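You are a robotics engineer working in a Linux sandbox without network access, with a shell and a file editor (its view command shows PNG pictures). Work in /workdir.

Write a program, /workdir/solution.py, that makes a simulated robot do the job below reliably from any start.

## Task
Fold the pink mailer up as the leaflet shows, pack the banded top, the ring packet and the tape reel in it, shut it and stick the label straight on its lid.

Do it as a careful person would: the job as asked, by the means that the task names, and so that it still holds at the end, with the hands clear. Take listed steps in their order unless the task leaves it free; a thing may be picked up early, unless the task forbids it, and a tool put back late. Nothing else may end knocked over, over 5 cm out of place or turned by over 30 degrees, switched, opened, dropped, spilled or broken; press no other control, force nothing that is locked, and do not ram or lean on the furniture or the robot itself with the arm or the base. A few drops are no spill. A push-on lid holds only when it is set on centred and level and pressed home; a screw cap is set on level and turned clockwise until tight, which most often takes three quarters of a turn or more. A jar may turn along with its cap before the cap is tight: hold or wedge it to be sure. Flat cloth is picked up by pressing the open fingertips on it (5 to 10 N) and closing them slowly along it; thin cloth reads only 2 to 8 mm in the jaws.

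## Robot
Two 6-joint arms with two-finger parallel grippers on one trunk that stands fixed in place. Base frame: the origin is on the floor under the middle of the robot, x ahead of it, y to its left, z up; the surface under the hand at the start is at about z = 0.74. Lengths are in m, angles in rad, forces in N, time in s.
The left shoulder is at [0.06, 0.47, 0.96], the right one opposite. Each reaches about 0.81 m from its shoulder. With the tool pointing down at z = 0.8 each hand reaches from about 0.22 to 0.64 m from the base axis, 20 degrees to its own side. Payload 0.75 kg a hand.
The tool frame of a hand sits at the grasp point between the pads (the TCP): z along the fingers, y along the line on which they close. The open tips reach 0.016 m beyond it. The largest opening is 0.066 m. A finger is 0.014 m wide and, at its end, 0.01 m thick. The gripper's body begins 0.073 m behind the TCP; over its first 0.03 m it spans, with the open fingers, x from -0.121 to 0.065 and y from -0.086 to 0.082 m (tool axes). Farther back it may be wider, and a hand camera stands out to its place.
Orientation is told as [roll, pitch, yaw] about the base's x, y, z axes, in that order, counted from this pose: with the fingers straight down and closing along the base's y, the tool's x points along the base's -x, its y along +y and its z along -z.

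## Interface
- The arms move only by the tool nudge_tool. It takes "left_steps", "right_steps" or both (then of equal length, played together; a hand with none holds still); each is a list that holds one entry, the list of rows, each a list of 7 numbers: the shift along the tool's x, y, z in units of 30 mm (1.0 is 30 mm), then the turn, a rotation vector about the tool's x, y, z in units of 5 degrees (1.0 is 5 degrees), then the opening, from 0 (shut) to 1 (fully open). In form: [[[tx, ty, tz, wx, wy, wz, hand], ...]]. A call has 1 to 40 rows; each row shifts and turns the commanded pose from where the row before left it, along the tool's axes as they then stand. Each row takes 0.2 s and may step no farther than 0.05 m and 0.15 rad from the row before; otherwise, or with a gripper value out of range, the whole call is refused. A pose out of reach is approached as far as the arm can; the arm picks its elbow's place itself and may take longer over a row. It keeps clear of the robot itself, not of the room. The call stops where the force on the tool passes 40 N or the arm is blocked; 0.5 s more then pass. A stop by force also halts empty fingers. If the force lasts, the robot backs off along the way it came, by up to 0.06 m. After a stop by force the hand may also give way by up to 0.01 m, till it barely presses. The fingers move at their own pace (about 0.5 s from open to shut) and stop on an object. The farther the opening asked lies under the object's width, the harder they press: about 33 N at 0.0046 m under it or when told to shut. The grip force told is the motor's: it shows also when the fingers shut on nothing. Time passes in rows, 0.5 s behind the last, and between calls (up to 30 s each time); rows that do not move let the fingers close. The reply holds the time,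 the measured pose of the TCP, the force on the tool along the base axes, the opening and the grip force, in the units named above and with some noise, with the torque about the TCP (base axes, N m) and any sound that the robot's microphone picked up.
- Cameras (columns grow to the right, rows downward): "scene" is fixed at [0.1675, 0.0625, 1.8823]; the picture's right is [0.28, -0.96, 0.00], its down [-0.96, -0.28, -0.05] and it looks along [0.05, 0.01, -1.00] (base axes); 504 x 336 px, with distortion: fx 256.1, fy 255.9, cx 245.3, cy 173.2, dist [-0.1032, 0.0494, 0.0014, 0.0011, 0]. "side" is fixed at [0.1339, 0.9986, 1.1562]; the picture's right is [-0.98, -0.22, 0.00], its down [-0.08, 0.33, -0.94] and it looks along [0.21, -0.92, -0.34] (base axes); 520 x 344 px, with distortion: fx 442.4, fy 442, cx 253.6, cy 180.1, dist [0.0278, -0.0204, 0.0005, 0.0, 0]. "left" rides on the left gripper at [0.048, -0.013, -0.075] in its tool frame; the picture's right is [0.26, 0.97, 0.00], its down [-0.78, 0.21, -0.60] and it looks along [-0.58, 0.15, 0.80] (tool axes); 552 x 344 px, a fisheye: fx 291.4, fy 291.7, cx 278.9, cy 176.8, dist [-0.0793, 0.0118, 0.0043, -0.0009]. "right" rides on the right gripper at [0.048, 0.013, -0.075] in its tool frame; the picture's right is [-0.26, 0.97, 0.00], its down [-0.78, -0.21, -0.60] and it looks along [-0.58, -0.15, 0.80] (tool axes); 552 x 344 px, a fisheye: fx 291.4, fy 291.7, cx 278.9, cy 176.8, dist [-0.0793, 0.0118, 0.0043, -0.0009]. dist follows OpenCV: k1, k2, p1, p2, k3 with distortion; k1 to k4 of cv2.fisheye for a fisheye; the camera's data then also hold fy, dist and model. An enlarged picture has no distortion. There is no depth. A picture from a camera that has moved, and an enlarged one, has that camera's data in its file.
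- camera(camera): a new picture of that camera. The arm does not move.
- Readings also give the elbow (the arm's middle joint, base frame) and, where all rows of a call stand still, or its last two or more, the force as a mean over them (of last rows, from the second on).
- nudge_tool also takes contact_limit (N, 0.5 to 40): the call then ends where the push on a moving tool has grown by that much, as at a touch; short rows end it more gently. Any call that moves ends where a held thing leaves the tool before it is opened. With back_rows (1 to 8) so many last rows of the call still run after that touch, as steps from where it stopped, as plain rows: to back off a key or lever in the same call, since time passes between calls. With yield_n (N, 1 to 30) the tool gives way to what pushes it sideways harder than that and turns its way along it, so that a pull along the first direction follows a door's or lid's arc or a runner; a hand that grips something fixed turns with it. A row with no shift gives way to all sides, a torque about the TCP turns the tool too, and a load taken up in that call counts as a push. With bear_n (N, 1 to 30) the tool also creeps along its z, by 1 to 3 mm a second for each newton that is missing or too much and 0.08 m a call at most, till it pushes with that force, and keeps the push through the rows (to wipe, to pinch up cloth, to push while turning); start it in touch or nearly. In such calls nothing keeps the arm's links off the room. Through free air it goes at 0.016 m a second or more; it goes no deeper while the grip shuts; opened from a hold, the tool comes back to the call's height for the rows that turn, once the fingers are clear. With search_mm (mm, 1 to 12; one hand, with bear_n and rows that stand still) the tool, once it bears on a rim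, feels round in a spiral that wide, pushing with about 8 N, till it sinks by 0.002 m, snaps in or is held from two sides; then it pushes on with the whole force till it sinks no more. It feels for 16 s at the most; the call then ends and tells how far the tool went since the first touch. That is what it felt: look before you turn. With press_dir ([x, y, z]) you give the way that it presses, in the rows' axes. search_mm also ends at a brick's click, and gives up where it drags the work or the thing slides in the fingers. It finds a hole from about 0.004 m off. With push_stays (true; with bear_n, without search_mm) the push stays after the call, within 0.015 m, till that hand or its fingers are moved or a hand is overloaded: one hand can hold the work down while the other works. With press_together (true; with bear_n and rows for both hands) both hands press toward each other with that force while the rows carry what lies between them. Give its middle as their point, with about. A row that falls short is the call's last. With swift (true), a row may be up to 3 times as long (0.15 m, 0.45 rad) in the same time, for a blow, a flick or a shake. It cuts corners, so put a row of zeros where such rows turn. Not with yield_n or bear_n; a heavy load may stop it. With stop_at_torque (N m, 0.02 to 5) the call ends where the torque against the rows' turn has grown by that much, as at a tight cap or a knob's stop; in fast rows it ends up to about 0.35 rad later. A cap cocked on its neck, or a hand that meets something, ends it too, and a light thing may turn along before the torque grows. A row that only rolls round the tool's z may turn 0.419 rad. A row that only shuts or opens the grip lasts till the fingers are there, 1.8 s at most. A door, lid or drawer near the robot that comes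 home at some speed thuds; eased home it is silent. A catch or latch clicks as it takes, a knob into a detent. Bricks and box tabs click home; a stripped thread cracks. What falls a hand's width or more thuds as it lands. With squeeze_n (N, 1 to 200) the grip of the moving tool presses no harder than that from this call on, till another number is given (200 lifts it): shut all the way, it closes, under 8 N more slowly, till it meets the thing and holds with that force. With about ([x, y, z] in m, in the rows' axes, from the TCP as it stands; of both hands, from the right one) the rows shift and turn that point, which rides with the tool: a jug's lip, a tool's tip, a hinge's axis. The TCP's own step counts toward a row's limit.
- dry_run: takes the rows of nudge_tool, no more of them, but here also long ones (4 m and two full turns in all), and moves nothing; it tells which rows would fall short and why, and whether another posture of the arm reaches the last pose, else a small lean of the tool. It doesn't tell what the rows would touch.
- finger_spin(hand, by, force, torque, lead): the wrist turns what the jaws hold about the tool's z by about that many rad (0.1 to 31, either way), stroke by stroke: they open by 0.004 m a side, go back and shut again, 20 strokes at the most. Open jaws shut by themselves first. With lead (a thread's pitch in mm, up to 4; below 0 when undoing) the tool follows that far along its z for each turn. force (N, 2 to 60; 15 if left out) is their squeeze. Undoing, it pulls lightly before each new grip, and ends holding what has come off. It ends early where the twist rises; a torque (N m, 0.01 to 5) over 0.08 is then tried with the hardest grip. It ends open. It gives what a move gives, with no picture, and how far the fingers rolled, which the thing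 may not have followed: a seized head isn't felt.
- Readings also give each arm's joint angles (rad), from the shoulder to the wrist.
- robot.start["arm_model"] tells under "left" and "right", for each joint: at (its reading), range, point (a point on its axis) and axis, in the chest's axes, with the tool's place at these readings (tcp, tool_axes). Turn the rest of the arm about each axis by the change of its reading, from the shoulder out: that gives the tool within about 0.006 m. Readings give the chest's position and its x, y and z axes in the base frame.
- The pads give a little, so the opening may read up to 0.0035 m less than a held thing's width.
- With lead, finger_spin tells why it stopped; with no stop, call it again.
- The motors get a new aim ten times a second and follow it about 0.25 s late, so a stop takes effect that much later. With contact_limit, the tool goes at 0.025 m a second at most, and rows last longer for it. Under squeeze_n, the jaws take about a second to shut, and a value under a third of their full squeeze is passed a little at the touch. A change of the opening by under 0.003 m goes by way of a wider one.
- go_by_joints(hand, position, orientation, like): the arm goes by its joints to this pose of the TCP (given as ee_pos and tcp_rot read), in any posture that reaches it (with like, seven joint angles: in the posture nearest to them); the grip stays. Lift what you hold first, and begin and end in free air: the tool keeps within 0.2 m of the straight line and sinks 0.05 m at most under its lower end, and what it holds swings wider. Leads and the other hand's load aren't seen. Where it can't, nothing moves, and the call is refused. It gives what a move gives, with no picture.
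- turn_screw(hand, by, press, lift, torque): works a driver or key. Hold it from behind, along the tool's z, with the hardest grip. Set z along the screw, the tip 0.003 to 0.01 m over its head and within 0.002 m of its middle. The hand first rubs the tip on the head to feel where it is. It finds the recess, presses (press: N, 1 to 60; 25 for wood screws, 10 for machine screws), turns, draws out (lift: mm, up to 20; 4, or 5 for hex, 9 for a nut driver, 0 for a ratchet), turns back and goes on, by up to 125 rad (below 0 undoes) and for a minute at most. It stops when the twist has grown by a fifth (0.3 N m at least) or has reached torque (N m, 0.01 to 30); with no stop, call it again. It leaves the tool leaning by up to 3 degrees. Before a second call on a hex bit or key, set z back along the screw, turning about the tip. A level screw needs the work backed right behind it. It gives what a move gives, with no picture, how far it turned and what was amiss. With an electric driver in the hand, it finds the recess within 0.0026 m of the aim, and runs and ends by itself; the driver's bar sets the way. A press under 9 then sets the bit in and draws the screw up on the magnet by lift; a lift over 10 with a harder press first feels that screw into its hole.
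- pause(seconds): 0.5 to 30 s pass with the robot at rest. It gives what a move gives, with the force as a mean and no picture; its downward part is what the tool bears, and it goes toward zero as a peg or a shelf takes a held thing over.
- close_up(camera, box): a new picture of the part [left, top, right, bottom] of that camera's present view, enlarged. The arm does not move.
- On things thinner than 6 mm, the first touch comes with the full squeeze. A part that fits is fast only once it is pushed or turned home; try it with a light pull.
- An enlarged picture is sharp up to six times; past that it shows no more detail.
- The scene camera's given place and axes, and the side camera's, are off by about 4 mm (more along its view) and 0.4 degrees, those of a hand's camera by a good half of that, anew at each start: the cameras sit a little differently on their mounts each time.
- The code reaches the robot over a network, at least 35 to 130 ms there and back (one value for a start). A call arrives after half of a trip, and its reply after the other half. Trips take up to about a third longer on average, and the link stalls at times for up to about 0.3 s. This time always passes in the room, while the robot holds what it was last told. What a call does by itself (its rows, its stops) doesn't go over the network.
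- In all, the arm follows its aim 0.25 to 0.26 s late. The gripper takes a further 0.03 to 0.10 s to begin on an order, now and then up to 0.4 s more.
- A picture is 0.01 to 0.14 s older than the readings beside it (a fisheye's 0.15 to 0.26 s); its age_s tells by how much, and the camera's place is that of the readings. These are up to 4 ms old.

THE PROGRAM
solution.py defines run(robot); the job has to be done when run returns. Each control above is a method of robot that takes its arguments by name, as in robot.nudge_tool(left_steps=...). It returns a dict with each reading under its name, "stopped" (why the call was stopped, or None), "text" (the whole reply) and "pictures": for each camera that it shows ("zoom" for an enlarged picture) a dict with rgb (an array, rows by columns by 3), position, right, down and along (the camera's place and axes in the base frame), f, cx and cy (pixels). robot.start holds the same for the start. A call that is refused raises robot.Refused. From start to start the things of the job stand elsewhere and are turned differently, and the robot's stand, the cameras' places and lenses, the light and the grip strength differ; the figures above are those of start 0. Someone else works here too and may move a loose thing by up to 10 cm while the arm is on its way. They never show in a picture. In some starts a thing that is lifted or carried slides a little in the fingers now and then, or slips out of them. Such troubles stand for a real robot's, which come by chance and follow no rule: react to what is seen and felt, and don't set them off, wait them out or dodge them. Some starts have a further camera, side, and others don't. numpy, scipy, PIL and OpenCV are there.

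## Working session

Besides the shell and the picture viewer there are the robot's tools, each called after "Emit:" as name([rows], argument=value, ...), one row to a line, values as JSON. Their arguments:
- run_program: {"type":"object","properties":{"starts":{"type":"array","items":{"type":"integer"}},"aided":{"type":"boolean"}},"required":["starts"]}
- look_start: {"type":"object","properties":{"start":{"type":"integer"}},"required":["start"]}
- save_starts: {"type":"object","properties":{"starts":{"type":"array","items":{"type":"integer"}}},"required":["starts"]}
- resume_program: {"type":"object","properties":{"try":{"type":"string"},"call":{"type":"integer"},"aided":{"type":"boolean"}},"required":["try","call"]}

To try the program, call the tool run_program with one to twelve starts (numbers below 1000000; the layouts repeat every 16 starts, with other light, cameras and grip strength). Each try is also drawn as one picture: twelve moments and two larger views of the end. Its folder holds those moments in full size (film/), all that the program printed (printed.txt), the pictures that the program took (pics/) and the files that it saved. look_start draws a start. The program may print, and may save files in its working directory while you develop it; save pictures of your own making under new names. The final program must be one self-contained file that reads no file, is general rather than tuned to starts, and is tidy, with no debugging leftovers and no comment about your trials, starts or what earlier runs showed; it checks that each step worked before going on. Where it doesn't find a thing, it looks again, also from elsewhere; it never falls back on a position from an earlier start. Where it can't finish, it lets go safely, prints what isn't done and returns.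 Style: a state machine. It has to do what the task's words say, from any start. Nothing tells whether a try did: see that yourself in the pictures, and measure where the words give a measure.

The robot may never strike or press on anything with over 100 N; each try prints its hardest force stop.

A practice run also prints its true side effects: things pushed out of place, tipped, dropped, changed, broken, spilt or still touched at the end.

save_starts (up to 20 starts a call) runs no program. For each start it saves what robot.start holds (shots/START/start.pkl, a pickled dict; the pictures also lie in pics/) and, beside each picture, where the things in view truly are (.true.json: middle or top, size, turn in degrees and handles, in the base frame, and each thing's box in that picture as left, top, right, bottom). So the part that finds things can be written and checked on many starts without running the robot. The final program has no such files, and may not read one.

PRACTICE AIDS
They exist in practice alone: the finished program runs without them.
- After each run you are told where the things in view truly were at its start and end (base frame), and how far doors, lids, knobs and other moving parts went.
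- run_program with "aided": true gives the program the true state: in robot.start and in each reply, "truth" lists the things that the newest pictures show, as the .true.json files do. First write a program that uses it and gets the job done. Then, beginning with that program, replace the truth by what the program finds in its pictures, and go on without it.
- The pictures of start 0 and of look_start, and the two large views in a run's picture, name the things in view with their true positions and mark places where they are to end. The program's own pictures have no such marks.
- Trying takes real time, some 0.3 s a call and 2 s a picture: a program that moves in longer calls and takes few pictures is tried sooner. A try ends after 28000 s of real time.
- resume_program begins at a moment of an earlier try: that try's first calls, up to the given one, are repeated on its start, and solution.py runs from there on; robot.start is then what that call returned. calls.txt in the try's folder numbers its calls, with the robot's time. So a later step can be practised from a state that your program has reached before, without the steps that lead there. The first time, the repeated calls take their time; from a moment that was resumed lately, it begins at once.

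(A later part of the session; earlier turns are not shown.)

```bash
            return dict(p=edge - 26.4 * R[:, 1] * np.sign(R[0, 1]) + 15 * R[:, 2] + away * EX, R=R, grip=0.8, speed=0.06,
                        force=vec(-cosd(a), 0, -sind(a)) * np.interp(a, [30, 55], [4, 0]) * (away == 0))

        self.fly(hand, vec(*FLAP_GRIP, 90), pad_tool(0, 8))
        if self.folds.pop(hand + " top", 0) < 10:
            for far in (False, True):
                require(any(self.lift_edge(hand, far) for _ in range(5)), "the edge of the %s side flap did not rise" % hand)
        self.go(hand, raised(16, 10), free=True)
        self.go(hand, dict(raised(16), rows=3), *[raised(a) for a in np.linspace(16, 62, 7)[1:]])
        self.go(hand, dict(p=self.point("right inner", FLAP_GRIP, {"right top": 62}), grip=0.12, rows=5), dict(grip=0),
                dict(rows=2))
        self.check_pinch(hand)
        self.folds[hand + " top"] = 15

    def check_pinch(self, hand):
        require(self.arms[hand].width > 1.2 * MM, "the %s hand does not hold the card" % hand)

    # -- the back and front walls

    def fork(self, a, crease="back"):
        """The right hand's pose with the lid between its open fingers, when the back wall stands at this angle, or
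        when the whole blank is raised by this angle about the front crease."""
        R, grip = tool(0, 60, np.interp(a, [10, 146], [80, -35])), np.interp(a, [100, 101], [1, 0.5])
        p = against(R, {"back": a}, ["lid"], (60, np.interp(a, [30, 100], [171, 151])), -1, grip)
        if crease == "front":
            p = p + 98 * vec(0, cosd(a) - 1, sind(a))
        return dict(p=np.maximum(p, [-np.inf, -np.inf, 41]), R=R, grip=grip)

    def enter_fork(self, a):
        entry = self.fork(a)
        self.fly("right", vec(200, 100, 200), entry["R"], SIDE_ON + [0, 0, 0, 0, 0, 0.7])
        self.go("right", dict(entry, p=entry["p"] + [95, 0, 30]), dict(entry, p=entry["p"] + [90, 0, 0]),
                dict(entry, speed=0.05), free=True)
        require(np.linalg.norm(self.miss("right")) < 10, "no finger got under the lid")

    def swing_fork(self, start, end, crease="back"):
        angles = np.linspace(start, end, int(abs(end - start) / 9) + 2)[1:]
        self.go("right", *[self.fork(a, crease) for a in angles], free=True)

    def leave_fork(self, a):
        leave = self.fork(a)
        self.go("right", dict(p=leave["p"] - 110 * leave["R"][:, 2]), free=True)

    def tip_blank(self):
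        """Tip the blank about its front edge by the pinched left flap, and hand it over to a finger under the lid."""
        p, R = self.tip("left"), pad_tool(0, 28)
        pitch, pivot = turn(np.radians(10) * EX), vec(0, -121, 0)
        tipped = dict(p=pitch @ (p - pivot) + pivot + 2 * EZ, R=pitch @ R, speed=0.04)
        self.go("left", tipped)
        self.place = Place(max(self.place.x[0], 0.33), *self.place.x[1:])
        self.go("left", tipped)
        self.check_pinch("left")
        self.enter_fork(0)
        self.go("left", dict(p=p + 15 * EZ, R=R, speed=0.04), dict(grip=0.6), dict(p=p + 15 * EZ - 70 * R[:, 2]))

    def break_creases(self):
        """With a finger under the lid, bend the creases of both long walls, so that these stay off the table."""
        self.pin("left", "front")
        self.swing_fork(6, 58, "front")
        self.swing_fork(58, 10, "front")
        self.unpin()
        self.folds["front"] = 15
        self.pin("left", "floor front")
        self.swing_fork(15, 78)
        self.swing_fork(78, 20)
        self.leave_fork(20)
        self.folds["back"] = 30

    def overfold_back(self, angle):
        rest = self.folds["back"]
        self.enter_fork(rest - 10)
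        self.swing_fork(rest - 10, angle)
        self.body.call("pause", seconds=20)
        self.swing_fork(angle, 68)
        self.leave_fork(68)
        self.folds["back"] = 80

    def overfold_front(self, angle):
        def push(a):
            R = pad_tool(-90, np.interp(a, [50, 110], [10, 32]), 8, 90)
            if a < 65:
                p = self.point("front", (30, -121.3), {"front": a}) - pad_corner(R, 0.5, -EY)
                p = p + R[:, 2] * np.interp(a, [12, 22], [10, 17])
            else:
                p = against(R, {"front": a}, ["front"], (25, -104), 1, 0.5)
            along = vec(0, cosd(a), -sind(a))
            return dict(p=p, R=R, grip=0.5, speed=0.06, force=along * np.interp(a, [25, 55], [4, 0]))

        rest = np.clip(self.folds["front"], 12, 64)
        entry, leave = dict(push(rest), force=0 * EZ), push(68)
        self.fly("right", entry["p"] + [0, -8, 80], entry["R"])
        self.go("right", dict(entry, p=entry["p"] + [0, -8, 30]), dict(entry, p=entry["p"] + [0, -8, 0]), free=True)
        self.go("right", dict(push(rest), rows=3), *[push(a) for a in np.linspace(rest, 70, 7)[1:]])
        self.go("right", *[push(a) for a in np.linspace(70, angle, 9)[1:]], free=True)
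        self.body.call("pause", seconds=20)
        self.go("right", *[push(a) for a in np.linspace(angle, 68, 7)[1:]], dict(p=leave["p"] - 50 * leave["R"][:, 2]),
                dict(p=vec(190, -100, 150)), free=True)
        self.folds["front"] = 78

    def erect(self, hand, wall):
        """Push a long wall in from outside until it is upright."""
        R, panel, uv = (tool(-10, 30), "front", (35, -110)) if wall == "front" else (tool(20, 60), "right wing", (86, 138))
        away = EY if wall == "back" else -EY

        def touch(a):
            return against(R, {wall: a}, [panel], uv)

        before, after = touch(self.folds[wall]) + 12 * away, touch(86) + 14 * away
        aside = vec(20, 0, 50) if wall == "front" else vec(85, 10, 20)
        self.fly(hand, before + aside + [40, 0, 60], R)
        self.go(hand, dict(p=before + aside, R=R, grip=0), dict(p=before), free=True)
        self.go(hand, dict(p=touch(95), speed=0.04), dict(rows=3))
        self.go(hand, dict(p=after, speed=0.04), dict(p=after + aside), dict(p=after + aside + [40, 0, 60], speed=0.12), free=True)
        self.folds[wall] = 86

    # -- the ears and the side walls

    def push_ear(self, hand, wall, angle=116):
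        """Push an ear in with the shut fingers, low down, so that its wall stays as it stands."""
        ear = "right %s ear" % wall

        def push(a, force=0):
            R, folds = tool(np.interp(a, [0, 80], [10, -20]) if wall == "back" else -20, 50, 10), {**self.folds, ear: a}
            return dict(p=against(R, folds, [ear], (113, 62 if wall == "back" else -62)), R=R, grip=0, speed=0.06,
                        force=force * panel_frames(folds)[ear][0][:, 2])

        entry = push(0)
        aside = entry["p"] + [0, 12 if wall == "back" else -12, 0]
        if self.tip(hand)[2] > 150:
            self.fly(hand, aside + [60, 0, 70], entry["R"])
        self.go(hand, dict(entry, p=aside + [35, 0, 35], speed=0.1), dict(entry, p=aside), free=True)
        self.go(hand, *[push(a, np.interp(a, [0, 40], [0, 5])) for a in np.linspace(0, angle, 9)], dict(rows=5))
        self.go(hand, push(60), dict(p=push(60)["p"] + [45, 0, 25]), free=True)
        self.folds["%s %s ear" % (hand, wall)] = 60

    def spread_ears(self, hand):
        """Push in between two folded ears and spread the fingers, so that the ears stay in by themselves."""
        self.go(hand, dict(p=vec(150, -10, 70), R=tool(-12, 52), grip=0.62), dict(p=vec(122, 0, 22)), free=True)
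        self.go(hand, dict(p=vec(52, 0, 18), force=-4 * EX, speed=0.05))
        entered = np.linalg.norm(self.miss(hand)) < 15
        if entered:
            self.go(hand, dict(grip=0.82, rows=4), dict(rows=8))
            self.folds.update({hand + " front ear": 84, hand + " back ear": 84})
        self.go(hand, dict(grip=0.55, force=0 * EZ), dict(p=vec(115, 0, 24), speed=0.05), dict(p=vec(170, -20, 100)), free=True)
        require(entered, "the %s ears are not folded in" % hand)

    def stand_flap(self, hand):
        """Stand the pinched side flap upright, which leaves it standing half way."""
        def held(outer, top):
            folds = {"right outer": outer, "right top": top / 2, "right inner": top / 2}
            return dict(p=self.point("right inner", FLAP_GRIP, folds), R=pad_tool(0, 90 - outer - top), speed=0.06)

        self.go(hand, *[held(*x) for x in np.linspace((10, 52), (88, 4), 8)[1:]], dict(rows=5))
        self.go(hand, *[held(*x) for x in np.linspace((88, 4), (48, 22), 4)[1:]], dict(grip=0.5))
        self.go(hand, dict(p=self.tip(hand) + [25, 0, 45]), free=True)
        self.folds.update({hand + " outer": 45, hand + " top": 8, hand + " inner": 8})

    def die(self, u, w, lean, grip, spin=0, **rest):
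        """The hand over a side wall, with the end of its outer pad at u and w; `spin` turns it about the inner pad."""
        R = pad_tool(0, lean, -4, 90)
        inner = vec(u, -16, w) - 66 * grip * R[:, 1] * np.sign(R[0, 1])
        R = R @ rot_z(np.radians(spin))
        return dict(p=inner + 33 * grip * R[:, 1] * np.sign(R[0, 1]), R=R, grip=grip, **{"speed": 0.05, **rest})

    def fly_die(self, hand, *pose):
        way = self.die(*pose)
        self.fly(hand, way["p"], way["R"], CAMERA_AHEAD)

    def roll_flap(self, hand):
        """Push a side flap up and roll its inner wall over with one finger, while the other backs its outer wall,
        then press the two together and slide the tab into its slot."""
        die, clicks = self.die, self.body.clicks
        self.fly_die(hand, 280, 190, 33, 1, 55)
        self.go(hand, die(265, 120, 33, 1, 55, speed=0.1), die(255, 56, 33, 1, 55, speed=0.1), free=True)
        self.go(hand, die(135, 54, 33, 1, 28), die(92, 42, 25, 0.9, 10), die(85, 36, 0, 0.7), die(85, 20, 0, 0.58), free=True)
        self.folds.update({hand + " outer": 90, hand + " top": 82, hand + " inner": 98})
        for _ in range(3):
            self.go(hand, die(85, 22, 0, 0.35, rows=3), die(84.5, 25, 0, 0.14, rows=3), dict(grip=0), dict(rows=2),
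                    squeeze_n=200)
            self.go(hand, dict(rows=3), die(82, 20, 0, 0, force=-15 * EZ, rows=6), dict(rows=3), squeeze_n=6)
            self.go(hand, dict(force=0 * EZ), die(85, 22, 0, 0.35), squeeze_n=200)
            if self.body.clicks > clicks:
                break
        self.go(hand, dict(grip=0.5), die(96, 100, 0, 0.5, speed=0.08), free=True)

    def carry(self, hand, goal):
        """Take the mailer by a rolled side wall and slide it to a place."""
        self.fly_die(hand, 96, 170, 0, 0.5)
        self.go(hand, self.die(96, 100, 0, 0.5, speed=0.1), self.die(96, 45, 0, 0.5), free=True)
        self.go(hand, dict(grip=0), dict(rows=2))
        path = [Place(*x) for x in np.linspace(self.place.x, goal.x, 5)[1:]]
        self.place = goal
        self.go(hand, *[self.die(80, 46, 0, 0, place=place) for place in path], dict(grip=0.5), dict(rows=2),
                self.die(96, 100, 0, 0.5), free=True)

    # -- the goods

    def table_views(self):
        """Pictures of the table, first its left side, with the left arm out of the way; each with its corners."""
        self.body.jump("left", vec(0.16, 0.62, 1.05), rot_z(0.9) @ DOWN)
        for low, high in (((0.19, 0.14), (0.62, 0.72)), ((0.19, -0.35), (0.62, 0.3))):
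            yield self.body.from_above(corners(low, high, TABLE), 0), low, high
        for y in (0.55, 0.35, 0.15, -0.05):
            yield self.overlook("left", 0.38, y), (0.19, y - 0.16), (0.62, y + 0.16)

    def search_good(self, name):
        for view, low, high in self.table_views():
            spot = find_good(view, name, low, high, TABLE + 0.014)
            if spot is not None:
                return spot
        raise Trouble("the %s was not found" % name)

    def grasp_turn(self, name, spot, posture):
        """The turn of the left hand over a thing that keeps it clear of the room and is nearest to a posture."""
        arm, p = self.arms["left"], vec(*spot[:2], TABLE + 0.004)
        room = np.r_[BASE_EDGE, rim_points(self.place, self.folds, self.body.scene.t)]
        options = []
        for yaw in spot[2] + np.radians(np.arange(0, 360, 15 if name == "tape reel" else 180)):
            R = rot_z(yaw) @ DOWN
            q = arm.solve(p, R, posture)
            if q is not None and abs(q[5]) < 2.85:
                options.append((abs(q[5] - posture[5]) + max(0, 25 - body_clearance(p, R, room)) / 3, yaw, q))
        require(options, "the %s is out of reach" % name)
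        return min(options, key=lambda option: option[0])[1:]

    def pick(self, name, spot, posture):
        """Look at a thing from above with the hand's camera, and lift it."""
        body, arm = self.body, self.arms["left"]
        yaw, q = self.grasp_turn(name, spot, posture)
        R, grip = rot_z(yaw) @ DOWN, min(1, (GOODS[name][1] + 13) / 66)
        tilted = R @ rot_y(np.radians(20))
        body.jump("left", vec(*spot[:2], TABLE + 0.2) - tilted @ vec(0.048, 0, -0.091), tilted, q)
        view = body.picture("left")
        seen = find_good(view, name, spot[:2] - 0.09, spot[:2] + 0.09, TABLE + 0.02, MM)
        require(seen is not None and np.linalg.norm(seen[:2] - spot[:2]) < 0.02, "the %s is not where it was" % name)
        if name != "tape reel":
            R = rot_z(yaw + wrap(seen[2] - yaw, np.pi)) @ DOWN
        fingers = [seen[:2] + side * (33 * grip + 4) * MM * R[:2, 1] for side in (1, -1)]
        p = vec(*seen[:2], TABLE + 0.003 + BOARD * any(on_board(view, finger) for finger in fingers))
        body.move({"left": [Way(p + 0.07 * EZ, R, grip), Way(p + 0.028 * EZ, speed=0.05)]}, free=True)
        body.settle("left")
        body.move({"left": [Way(p, speed=0.04)]})
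        require(body.error("left")[2] < 0.008, "the fingers did not get round the %s" % name)
        body.move({"left": [Way(grip=0, rows=4), Way(rows=2)]}, squeeze_n=200)
        self.check_held(name)
        self.carried["left"] = p, R, 0.005
        body.move({"left": [Way(vec(*p[:2], CARRY_HEIGHT))]}, holding=True)
        self.check_held(name)

    def check_held(self, name):
        require(abs(self.arms["left"].width / MM - GOODS[name][1]) < 8, "the %s is not in the hand" % name)

    def move_aside(self, name, spots, plan, least_y):
        spot = spots.pop(name)
        goal = free_spot(plan, name, spot, spots, least_y)
        self.pick(name, spot, PLAIN)
        self.body.move({"left": [Way(goal + 0.1 * EZ), Way(goal + 0.02 * EZ), Way(goal + 0.002 * EZ, speed=0.03)]}, holding=True)
        del self.carried["left"]
        self.body.move({"left": [Way(grip=1, rows=3), Way(rows=2), Way(goal + 0.12 * EZ)]}, free=True)

    def lay_in(self, name, spot):
        """Pick one of the goods up and lay it in the mailer, on top of those before it."""
        p, R, near = {"banded top": (vec(0, 9, 42), pad_tool(-90, 20, 0, 90), PLAIN),
                      "ring packet": (vec(0, 6, 25), pad_tool(0, 0, -12, 90), CAMERA_AHEAD),
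                      "tape reel": (vec(0, 6, 41), pad_tool(0, 0, -12, 90), CAMERA_AHEAD)}[name]
        arm, release, over = self.arms["left"], self.way("left", p, R), p - (125 - p[2]) * R[:, 2]
        posture = arm.solve(release.p, release.R, near)
        self.pick(name, spot, near if posture is None else posture)
        self.go("left", dict(p=vec(200, -40, 145), R=R, speed=0.1), dict(p=over), holding=True)
        self.body.settle("left")
        self.go("left", dict(p=p, speed=0.05), holding=True)
        self.check_held(name)
        require(np.linalg.norm(self.miss("left")) < 10, "the %s did not go into the mailer" % name)
        del self.carried["left"]
        self.go("left", dict(grip=(arm.width + 0.009) / 0.066, rows=3), dict(rows=2), dict(p=over, speed=0.06), free=True)
        self.body.picture("left")
        self.go("left", dict(p=vec(200, -40, 145), speed=0.12), free=True)

    # -- shutting the lid

    def beside(self, panel, u, v, d, rise, folds, **rest):
        """The hand coming from the side, `rise` degrees off level, closing across a panel, `d` mm before its point (u, v)."""
        R, t = panel_frames({**self.folds, **folds})[panel]
        return dict(p=R @ vec(u, v, CARD / 2 + d) + t, R=R @ turn(-np.pi / 2 * EX) @ tool(0, 90 - rise), **rest)

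    def roll_tuck(self, hand):
        """Take the tuck flap from the side and roll it over."""
        def at(lid, tuck, u=55, **rest):
            return self.beside("tuck", u, 255, 0, 4, {"lid": lid, "tuck": tuck}, speed=0.06, **rest)

        lid, tuck = self.folds.get("lid", 0), self.folds.get("tuck", 0)
        self.fly(hand, at(lid, tuck, 170)["p"] + 20 * EZ, at(lid, tuck)["R"], SIDE_ON)
        self.go(hand, at(lid, tuck, 150, grip=0.6), at(lid, tuck, 90), free=True)
        self.body.settle(hand)
        self.go(hand, at(lid, tuck), dict(grip=0.12, rows=3), dict(grip=0), dict(rows=2), squeeze_n=12)
        self.check_pinch(hand)
        self.go(hand, *[at(lid + (24 - lid) * t ** 0.7, tuck + (102 - tuck) * t) for t in np.linspace(0, 1, 9)[1:]])
        self.go(hand, at(16, 78), at(8, 54), dict(grip=0.5, rows=3), at(8, 54, 175), free=True, squeeze_n=200)
        self.folds.update(lid=8, tuck=54)

    def pinch_wing(self, hand):
        """Sweep a wing in with the front finger till the rear one is behind the lid, and pinch it flat."""
        def at(u, s, d, grip=0.55, speed=0.05, **rest):
            return self.beside("lid", u, 122.2 + s, d, 30, {}, grip=grip, speed=speed, **rest)

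        self.fly(hand, at(190, 90, -38)["p"], at(190, 90, -38)["R"], SIDE_ON)
        self.go(hand, at(190, 90, -38), at(116, 52, -38), free=True)
        self.body.settle(hand)
        self.go(hand, at(116, 52, -28), at(110, 53, -7), at(97, 55, 7), at(79, 57, 12), at(60, 56, 10), at(54, 56, 8, 0.35),
                at(54, 56, 3, 0.13, rows=4), dict(rows=18), squeeze_n=200)
        self.go(hand, at(56, 56, 10), at(115, 62, 10), at(190, 100, 10, speed=0.1), free=True)
        self.folds[hand + " wing"] = 88

    def astride(self, lid, tuck=None, lean=10):
        """The hand over the ridge between lid and tuck flap: its front fingertip on the flap, its rear one on the lid.
        With no angle for the flap, only the rear one touches."""
        R, grip = pad_tool(-90, lean, 25, 90), 1 if tuck is None else 0.72
        frames = panel_frames({"back": 90, "lid": lid, "tuck": tuck or 0})
        front = -R[:, 1] * np.sign(R[1, 1])

        def touch(panel, finger):
            axes, shift = frames[panel]
            ends = [finger * (33 * grip + y) * front + x * R[:, 0] for x in (-7, 7) for y in (0, 10)]
            return axes[:, 2], axes[:, 2] @ shift - max(ends @ axes[:, 2])

        def along(panel, finger, v):
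            axes, shift = frames[panel]
            return axes[:, 1], v + axes[:, 1] @ (shift - finger * 33 * grip * front)

        if tuck is None:
            conditions, force = [touch("lid", -1), along("lid", -1, 172)], -8 * EZ
        else:
            conditions, force = [touch("tuck", 1), along("tuck", 1, 263) if lid < 20 else touch("lid", -1)], 0 * EZ
        return dict(p=np.linalg.solve(*zip((EX, -45), *conditions)), R=R, grip=grip, force=force, speed=0.04)

    def tuck_in(self, hand):
        """Steer the tuck flap in behind the front wall while the other hand backs the box, and press the lid down."""
        stop, R = other(hand), tool(25, 60)
        behind = against(R, {"back": 87}, ["back"], (55, 79))
        self.fly(stop, behind + [100, 10, 70], R)
        self.go(stop, dict(p=behind + [50, 12, 15], R=R, grip=0), dict(p=behind + [0, 8, 0]), free=True)
        self.body.settle(stop)
        self.go(stop, dict(p=behind, speed=0.02))
        lid = self.folds["lid"] + self.folds["back"] - 90
        first = self.astride(lid, self.folds["tuck"])
        first["p"][1] += 73 * cosd(self.folds["back"])
        self.fly(hand, first["p"] + [30, 0, 45], first["R"])
        self.go(hand, dict(first, p=first["p"] + 12 * EZ), free=True)
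        self.body.settle(hand)
        path = [(3, 68), (7, 82), (12, 96), (20, 106), (30, 110), (42, 110), (54, 110), (64, 109)]
        self.go(hand, first, *[self.astride(max(a, lid), tuck) for a, tuck in path])
        self.go(hand, self.astride(72, None, -5), self.astride(82, None, -20), self.astride(94, None, -20), dict(rows=10))
        self.go(hand, dict(force=0 * EZ), dict(p=self.tip(hand) + [20, 0, 60]), dict(p=vec(120, -36, 170), speed=0.12), free=True)
        self.go(stop, dict(p=behind + [10, 7, 0]), dict(p=behind + [100, 10, 70]), free=True)
        self.folds.update(lid=95, tuck=82)

    def press_lid(self, hand):
        """Press the lid home near its front edge."""
        def at(lid):
            return dict(p=against(R, {"back": 83, "lid": lid}, ["lid"], (0, 198)), R=R, grip=0, speed=0.04)

        R, lid = tool(-30, 15), min(self.folds["lid"], 90)
        self.fly(hand, at(lid)["p"] + [20, 0, 70], R)
        self.go(hand, dict(at(lid), p=at(lid)["p"] + 12 * EZ), free=True)
        self.body.settle(hand)
        self.go(hand, *[at(a) for a in np.linspace(lid, 97, 5)], dict(force=-6 * EZ), dict(rows=15))
        self.go(hand, dict(force=0 * EZ), dict(p=at(97)["p"] + [20, 0, 70], speed=0.06), free=True)
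        self.folds.update(lid=97, tuck=82)

    # -- the label

    def search_label(self):
        """Look for the label on its feeder, first with the right arm out of the way, then with that hand's camera."""
        self.body.jump("right", vec(0.16, -0.62, 1.05), rot_z(-0.9) @ DOWN)
        for low, high in (((0.19, -0.62), (0.52, -0.15)), ((0.17, -0.8), (0.66, 0.1))):
            label = find_label(self.body.from_above(corners(low, high, FEEDER_TOP), 0), low, high)
            if label:
                return label
        for y in (-0.5, -0.3):
            label = find_label(self.overlook("right", 0.35, y), (0.19, y - 0.16), (0.55, y + 0.16))
            if label:
                return label
        raise Trouble("the label was not found")

    def peel(self, label):
        """Look at the label with the hand's camera, pinch the corner that overhangs the feeder, and lift it off."""
        over = self.way("right", vec(20, -45, 160), tool(0, 20, 90), place=label)
        self.body.jump("right", over.p, over.R)
        self.go("right", dict(grip=1, rows=3))
        seen = find_label(self.body.picture("right"), label.x[:2] - 0.09, label.x[:2] + 0.09, MM,
                          np.degrees(label.x[2]) + vec(-6, 0, 6))
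        require(seen, "the label is not where it was")
        R, p = tool(0, 60, 90), vec(*LABEL_PINCH, 75)
        entry = self.way("right", p - 60 * R[:, 2] + [0, -15, 15], R, place=seen)
        self.body.jump("right", entry.p, entry.R, SIDE_ON)
        self.go("right", dict(p=p + [35, -8, 4], R=R, grip=0.3, place=seen), free=True)
        self.body.settle("right")
        self.go("right", dict(p=p, speed=0.03, place=seen), dict(grip=0, rows=3), dict(rows=3),
                dict(p=p + [0, -2, 45], speed=0.03, place=seen), dict(p=p + [0, 0, 85], place=seen), squeeze_n=200)
        self.carried["right"] = seen.at(p + 20 * EZ), seen.R @ R, -1

    def label_goal(self):
        return self.point("lid", (20, 169.7), self.folds) + CARD / 2 * EZ

    def see_label(self, centre, slope):
        """How far a label over the lid is from a point, and its turn."""
        view = self.body.from_above(self.place.at(centre + corners((-60, -60), (60, 60), 0)))
        found = fit_label(view, self.place, centre, slope)
        require(found is not None, "the label does not show over the lid")
        return found

    def lay_label(self):
        """Line the held label up over the lid by eye, tack it with the other hand, and let go."""
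        goal = vec(*self.label_goal()[:2], 76)
        R, p = tool(0, 75, 90), goal + [LABEL_PINCH[0] - 4, LABEL_PINCH[1], 14]
        self.go("right", dict(p=p + [120, 0, 65], R=R, speed=0.1), dict(p=p + 16 * EZ), free=True)
        for _ in range(4):
            self.body.settle("right", within=MM)
            miss = self.see_label(goal + [1, 0, self.tip("right")[2] - 84], vec(0.38, -0.06)) + [0, 0, LABEL_DROOP]
            back = rot_z(-miss[2])
            p, R = goal + back @ (vec(*self.tip("right")[:2], p[2]) - goal - [miss[0], miss[1], 0]), back @ R
            if np.abs(miss / [3, 1.2, 0.015]).max() < 1:
                break
            self.go("right", dict(p=p + 16 * EZ, R=R, speed=0.03), free=True)
        self.go("right", dict(p=p, R=R, speed=0.02))
        del self.carried["right"]
        tack = goal * [-1, 1, 1] + [19, 0, 4]
        self.fly("left", tack + [60, 0, 80], tool(0, 30))
        self.go("left", dict(p=tack + 12 * EZ, R=tool(0, 30), grip=0.7), free=True)
        self.body.settle("left")
        self.go("left", dict(p=tack, speed=0.02), dict(force=-6 * EZ), dict(rows=3))
        self.go("right", dict(p=p + 4 * EZ, grip=0.15, rows=3), dict(rows=2), dict(p=p + [30, 0, 4], speed=0.02),
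                dict(p=p + [90, 0, 40]), free=True)
        self.go("left", dict(force=0 * EZ), dict(p=tack + [10, 0, 50]), free=True)

    def dab(self, middle):
        """Press the label down all over with the shut fingertips."""
        R, ways = tool(0, 5), []
        for k, u in enumerate((22, 7, -7, -22)):
            for v in vec(-32, -11, 11, 32) * (-1) ** k:
                p = middle * [-1, 1, 1] + [u, v, 0]
                ways += [dict(p=p + 9 * EZ, R=R, grip=0), dict(p=p, speed=0.04), dict(force=-6 * EZ), dict(rows=2),
                         dict(p=p + 9 * EZ, force=0 * EZ)]
        self.fly("left", ways[0]["p"] + 60 * EZ, R)
        self.go("left", *ways, dict(p=ways[-1]["p"] + 60 * EZ), free=True)
EOF
cat > src/d_job.py <<'EOF'


# ---------------------------------------------------------------- the state machine

TRIES = 4
# After trouble a state is entered again, except for these, which start over from an earlier one.
START_OVER = {"lift_walls": ("square_up",), "smooth_label": ("stick_label",)}
WALLS = {"back": (55, 100), "front": (55, 100)}
OPEN_LID = {"lid": (-6, 75), "tuck": (0, 115)}


class Job(Work):
    """Each state does one step, checks it, and gives the state that follows, with that state's arguments."""

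    def __init__(self, robot):
        super().__init__(robot)
        self.undone = ["fold the mailer up", *("pack the " + name for name in GOODS), "shut the lid", "stick the label on"]
        self.edge = self.feeder = self.line = None

    def run(self):
        state, troubles = ("survey",), Counter()
        while state:
            try:
                state = self.enter(*state)
            except (Trouble, ValueError) as trouble:
                self.let_go()
                troubles[state] += 1
                if troubles[state] == TRIES:
                    print("Stopped: %s. Not done: %s." % (trouble, "; ".join(self.undone)))
                    return
                state = START_OVER.get(state[0], state)

    def enter(self, name, *arguments):
        return getattr(self, name)(*arguments)

    def done(self, goal):
        with suppress(ValueError):
            self.undone.remove(goal)

    # -- getting ready

    def survey(self):
        """Find the blank, and use it as the target by which arms and cameras are calibrated."""
        self.hands_off()
        self.limber()
        self.place, above = self.search_blank()
        views = [found for hand in HANDS for found in self.blank_views(hand)]
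        again = self.search_blank()[0]
        require(np.abs((again.x - self.place.x) / [0.003, 0.003, 0.02]).max() < 1, "the blank has moved")
        self.place = calibrate_arms(self.body, self.place, views)
        calibrate_scene(self.body, self.place, above)
        self.edge = table_edge(self.body.picture("scene"))
        return ("make_room",)

    def make_room(self):
        """Choose the line on which the blank fits between the feeder and the board, and clear goods off it."""
        self.feeder = self.search_label().at(corners((-60, -20), (60, 100), 0))[:, 1].max()
        self.park("right")
        for _ in range(len(GOODS) + 1):
            view, low, high = next(self.table_views())
            plan = Plan(view, low, high, TABLE + BOARD, 0.003)
            self.line = np.clip(board_edge(plan) - 0.275, self.feeder + 0.25, max(0, self.feeder + 0.28))
            spots = {name: find_good(view, name, low, high, TABLE + 0.014) for name in GOODS}
            spots = {name: spot for name, spot in spots.items() if spot is not None}
            near = [name for name, spot in spots.items() if footprint(name, spot)[:, 1].min() < self.line + 0.268]
            if not near:
                return ("square_up",)
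            self.move_aside(near[0], spots, plan, self.line + 0.29)
        raise Trouble("the goods could not be moved out of the mailer's way")

    def square_up(self):
        """Lay the blank square to the robot, with its front edge on the table."""
        self.hands_off()
        goal = Place(max(0.30, self.edge + 0.118), self.line, 0)
        for _ in range(6):
            self.look()
            if self.folds.get("back", 0) > 15:
                return ("fold_back",)
            if np.abs((goal.x - self.place.x) / [0.008, 0.012, 0.05]).max() < 1:
                return ("lift_walls",)
            self.shove(goal)
        raise Trouble("the mailer could not be squared up")

    # -- folding

    def lift_walls(self):
        """Get both long walls off the table."""
        self.hold("right", "floor")
        self.pinch_flap("left")
        self.unpin()
        self.loose = {"back": (0, 100)}
        self.tip_blank()
        self.break_creases()
        self.hands_off()
        self.look()
        require(self.folds["back"] > 15, "the back wall did not rise")
        return ("fold_back",)

    def fold_back(self):
        self.hold("left", "flap")
        self.drag(Place(max(0.37, self.edge + 0.118), self.line, 0))
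        self.overfold_back(150)
        self.hold("left", "flap")
        require(self.folds["back"] > 62, "the back wall does not stand")
        return ("fold_front",)

    def fold_front(self):
        self.hold("left", "flap")
        self.drag(Place(0.415, self.line, 0))
        self.overfold_front(150)
        self.loose["front"] = (0, 100)
        self.hold("left", "flap")
        require(self.folds["front"] > 60, "the front wall does not stand")
        self.loose = dict(WALLS)
        return "fold_ears", "right"

    def fold_ears(self, hand):
        self.hold(other(hand), "flap")
        for wall in WALLS:
            self.push_ear(hand, wall)
        self.spread_ears(hand)
        return ("fold_ears", "left") if hand == "right" else ("erect_walls", "left", "flap", ("raise_side", "left"))

    def erect_walls(self, hand, spot, then):
        """Bring both long walls upright."""
        self.hold(other(hand), spot)
        self.loose = {"back": WALLS["back"]}
        for attempt in range(3):
            self.look_aside(hand, WALLS)
            leaning = [wall for wall in WALLS if self.folds[wall] < (84 if attempt == 0 and spot == "flap" else 79)]
            if not leaning:
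                return then
            for wall in leaning:
                self.erect(hand, wall)
        raise Trouble("the long walls do not stay upright")

    def raise_side(self, hand):
        outer = hand + " outer"
        self.hold(other(hand), "flap" if hand == "left" else "side")
        self.loose[outer] = (0, 70)
        if self.folds.get(outer, 0) < 30:
            self.pinch_flap(hand)
            self.stand_flap(hand)
            self.hold(self.anchor.hand, self.anchor.spot)
        require(self.folds[outer] > 30, "the %s side wall did not rise" % hand)
        return "roll_side", hand

    def roll_side(self, hand):
        """Roll a side wall over the ears till its tab clicks; if it does not, press on the wall."""
        clicks = self.body.clicks
        if not self.anchor:
            self.hold(other(hand), "flap" if hand == "left" else "side")
        self.loose.pop(hand + " outer", None)
        self.roll_flap(hand)
        if self.body.clicks == clicks:
            self.hold(hand, "side")
        require(self.body.clicks > clicks, "the tab of the %s side wall did not click" % hand)
        return ("shift",) if hand == "left" else ("erect_walls", "right", "side", ("pack", 0))

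    def shift(self):
        """Bring the mailer to where the right hand has room beside it."""
        goal = Place(0.355, max(0, self.feeder + 0.315), 0)
        for _ in range(3):
            self.hands_off()
            self.look()
            if np.abs((goal.x - self.place.x) / [0.015, 0.015, 0.1]).max() < 1:
                return "raise_side", "right"
            self.carry("left", goal)
        raise Trouble("the mailer did not slide along")

    # -- packing

    def pack(self, index):
        self.done("fold the mailer up")
        name = list(GOODS)[index]
        self.hands_off()
        self.look()
        spot = self.search_good(name)
        if (np.abs(self.place.local(vec(*spot[:2], TABLE))[:2]) > (70, 45)).any():
            self.lay_in(name, spot)
        self.done("pack the " + name)
        return ("pack", index + 1) if index + 1 < len(GOODS) else ("fold_tuck",)

    # -- shutting

    def fold_tuck(self):
        self.hold("left", "side")
        self.look_aside("right", {**WALLS, **OPEN_LID})
        self.roll_tuck("right")
        self.look_aside("right", {**WALLS, **OPEN_LID})
        require(self.folds["tuck"] > 35, "the tuck flap is not folded")
        return self.next_wing()

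    def next_wing(self):
        for hand in ("right", "left"):
            if self.folds.get(hand + " wing", 0) < 70:
                return "fold_wing", hand
        return ("shut",)

    def fold_wing(self, hand):
        wing = hand + " wing"
        self.hold(other(hand), "side")
        self.look_aside(hand, {**WALLS, **OPEN_LID})
        self.pinch_wing(hand)
        self.park(hand)
        self.look({wing: (0, 100)})
        require(self.folds[wing] >= 70, "the %s wing of the lid is not folded" % hand)
        return self.next_wing()

    def shut(self):
        self.hands_off()
        self.look()
        self.look_aside("left", {**WALLS, **OPEN_LID})
        if self.folds["front"] < 76:
            return "erect_walls", "left", "side", ("shut",)
        self.park("left")
        self.tuck_in("left")
        return ("press_home",)

    def press_home(self):
        self.hands_off()
        self.look({"lid": (30, 100)}, 0.4)
        self.look_aside("left", {"back": WALLS["back"], "lid": (0, 102)})
        require(self.folds["back"] + self.folds["lid"] > 165, "the lid has sprung open")
        self.press_lid("left")
        self.look_aside("left", {"back": WALLS["back"], "lid": (0, 102)})
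        require(self.folds["back"] + self.folds["lid"] > 172, "the lid does not stay shut")
        self.done("shut the lid")
        return ("stick_label",)

    # -- the label

    def stick_label(self):
        self.hands_off()
        self.look()
        self.peel(self.search_label())
        self.lay_label()
        return ("smooth_label",)

    def smooth_label(self):
        self.hands_off()
        self.look(least=0.3)
        goal = self.label_goal()
        self.dab(goal + [*self.see_label(goal, vec(0, 0))[:2], 0])
        self.hands_off()
        self.look(least=0.3)
        if abs(self.see_label(self.label_goal(), vec(0, 0))[2]) > np.radians(6):
            print("Not done: the label is on the lid, but not straight.")
        return None


def run(robot):
    Job(robot).run()
EOF
python -c "
import dev" 2>&1 | tail -3
```

```text
(no output)
```

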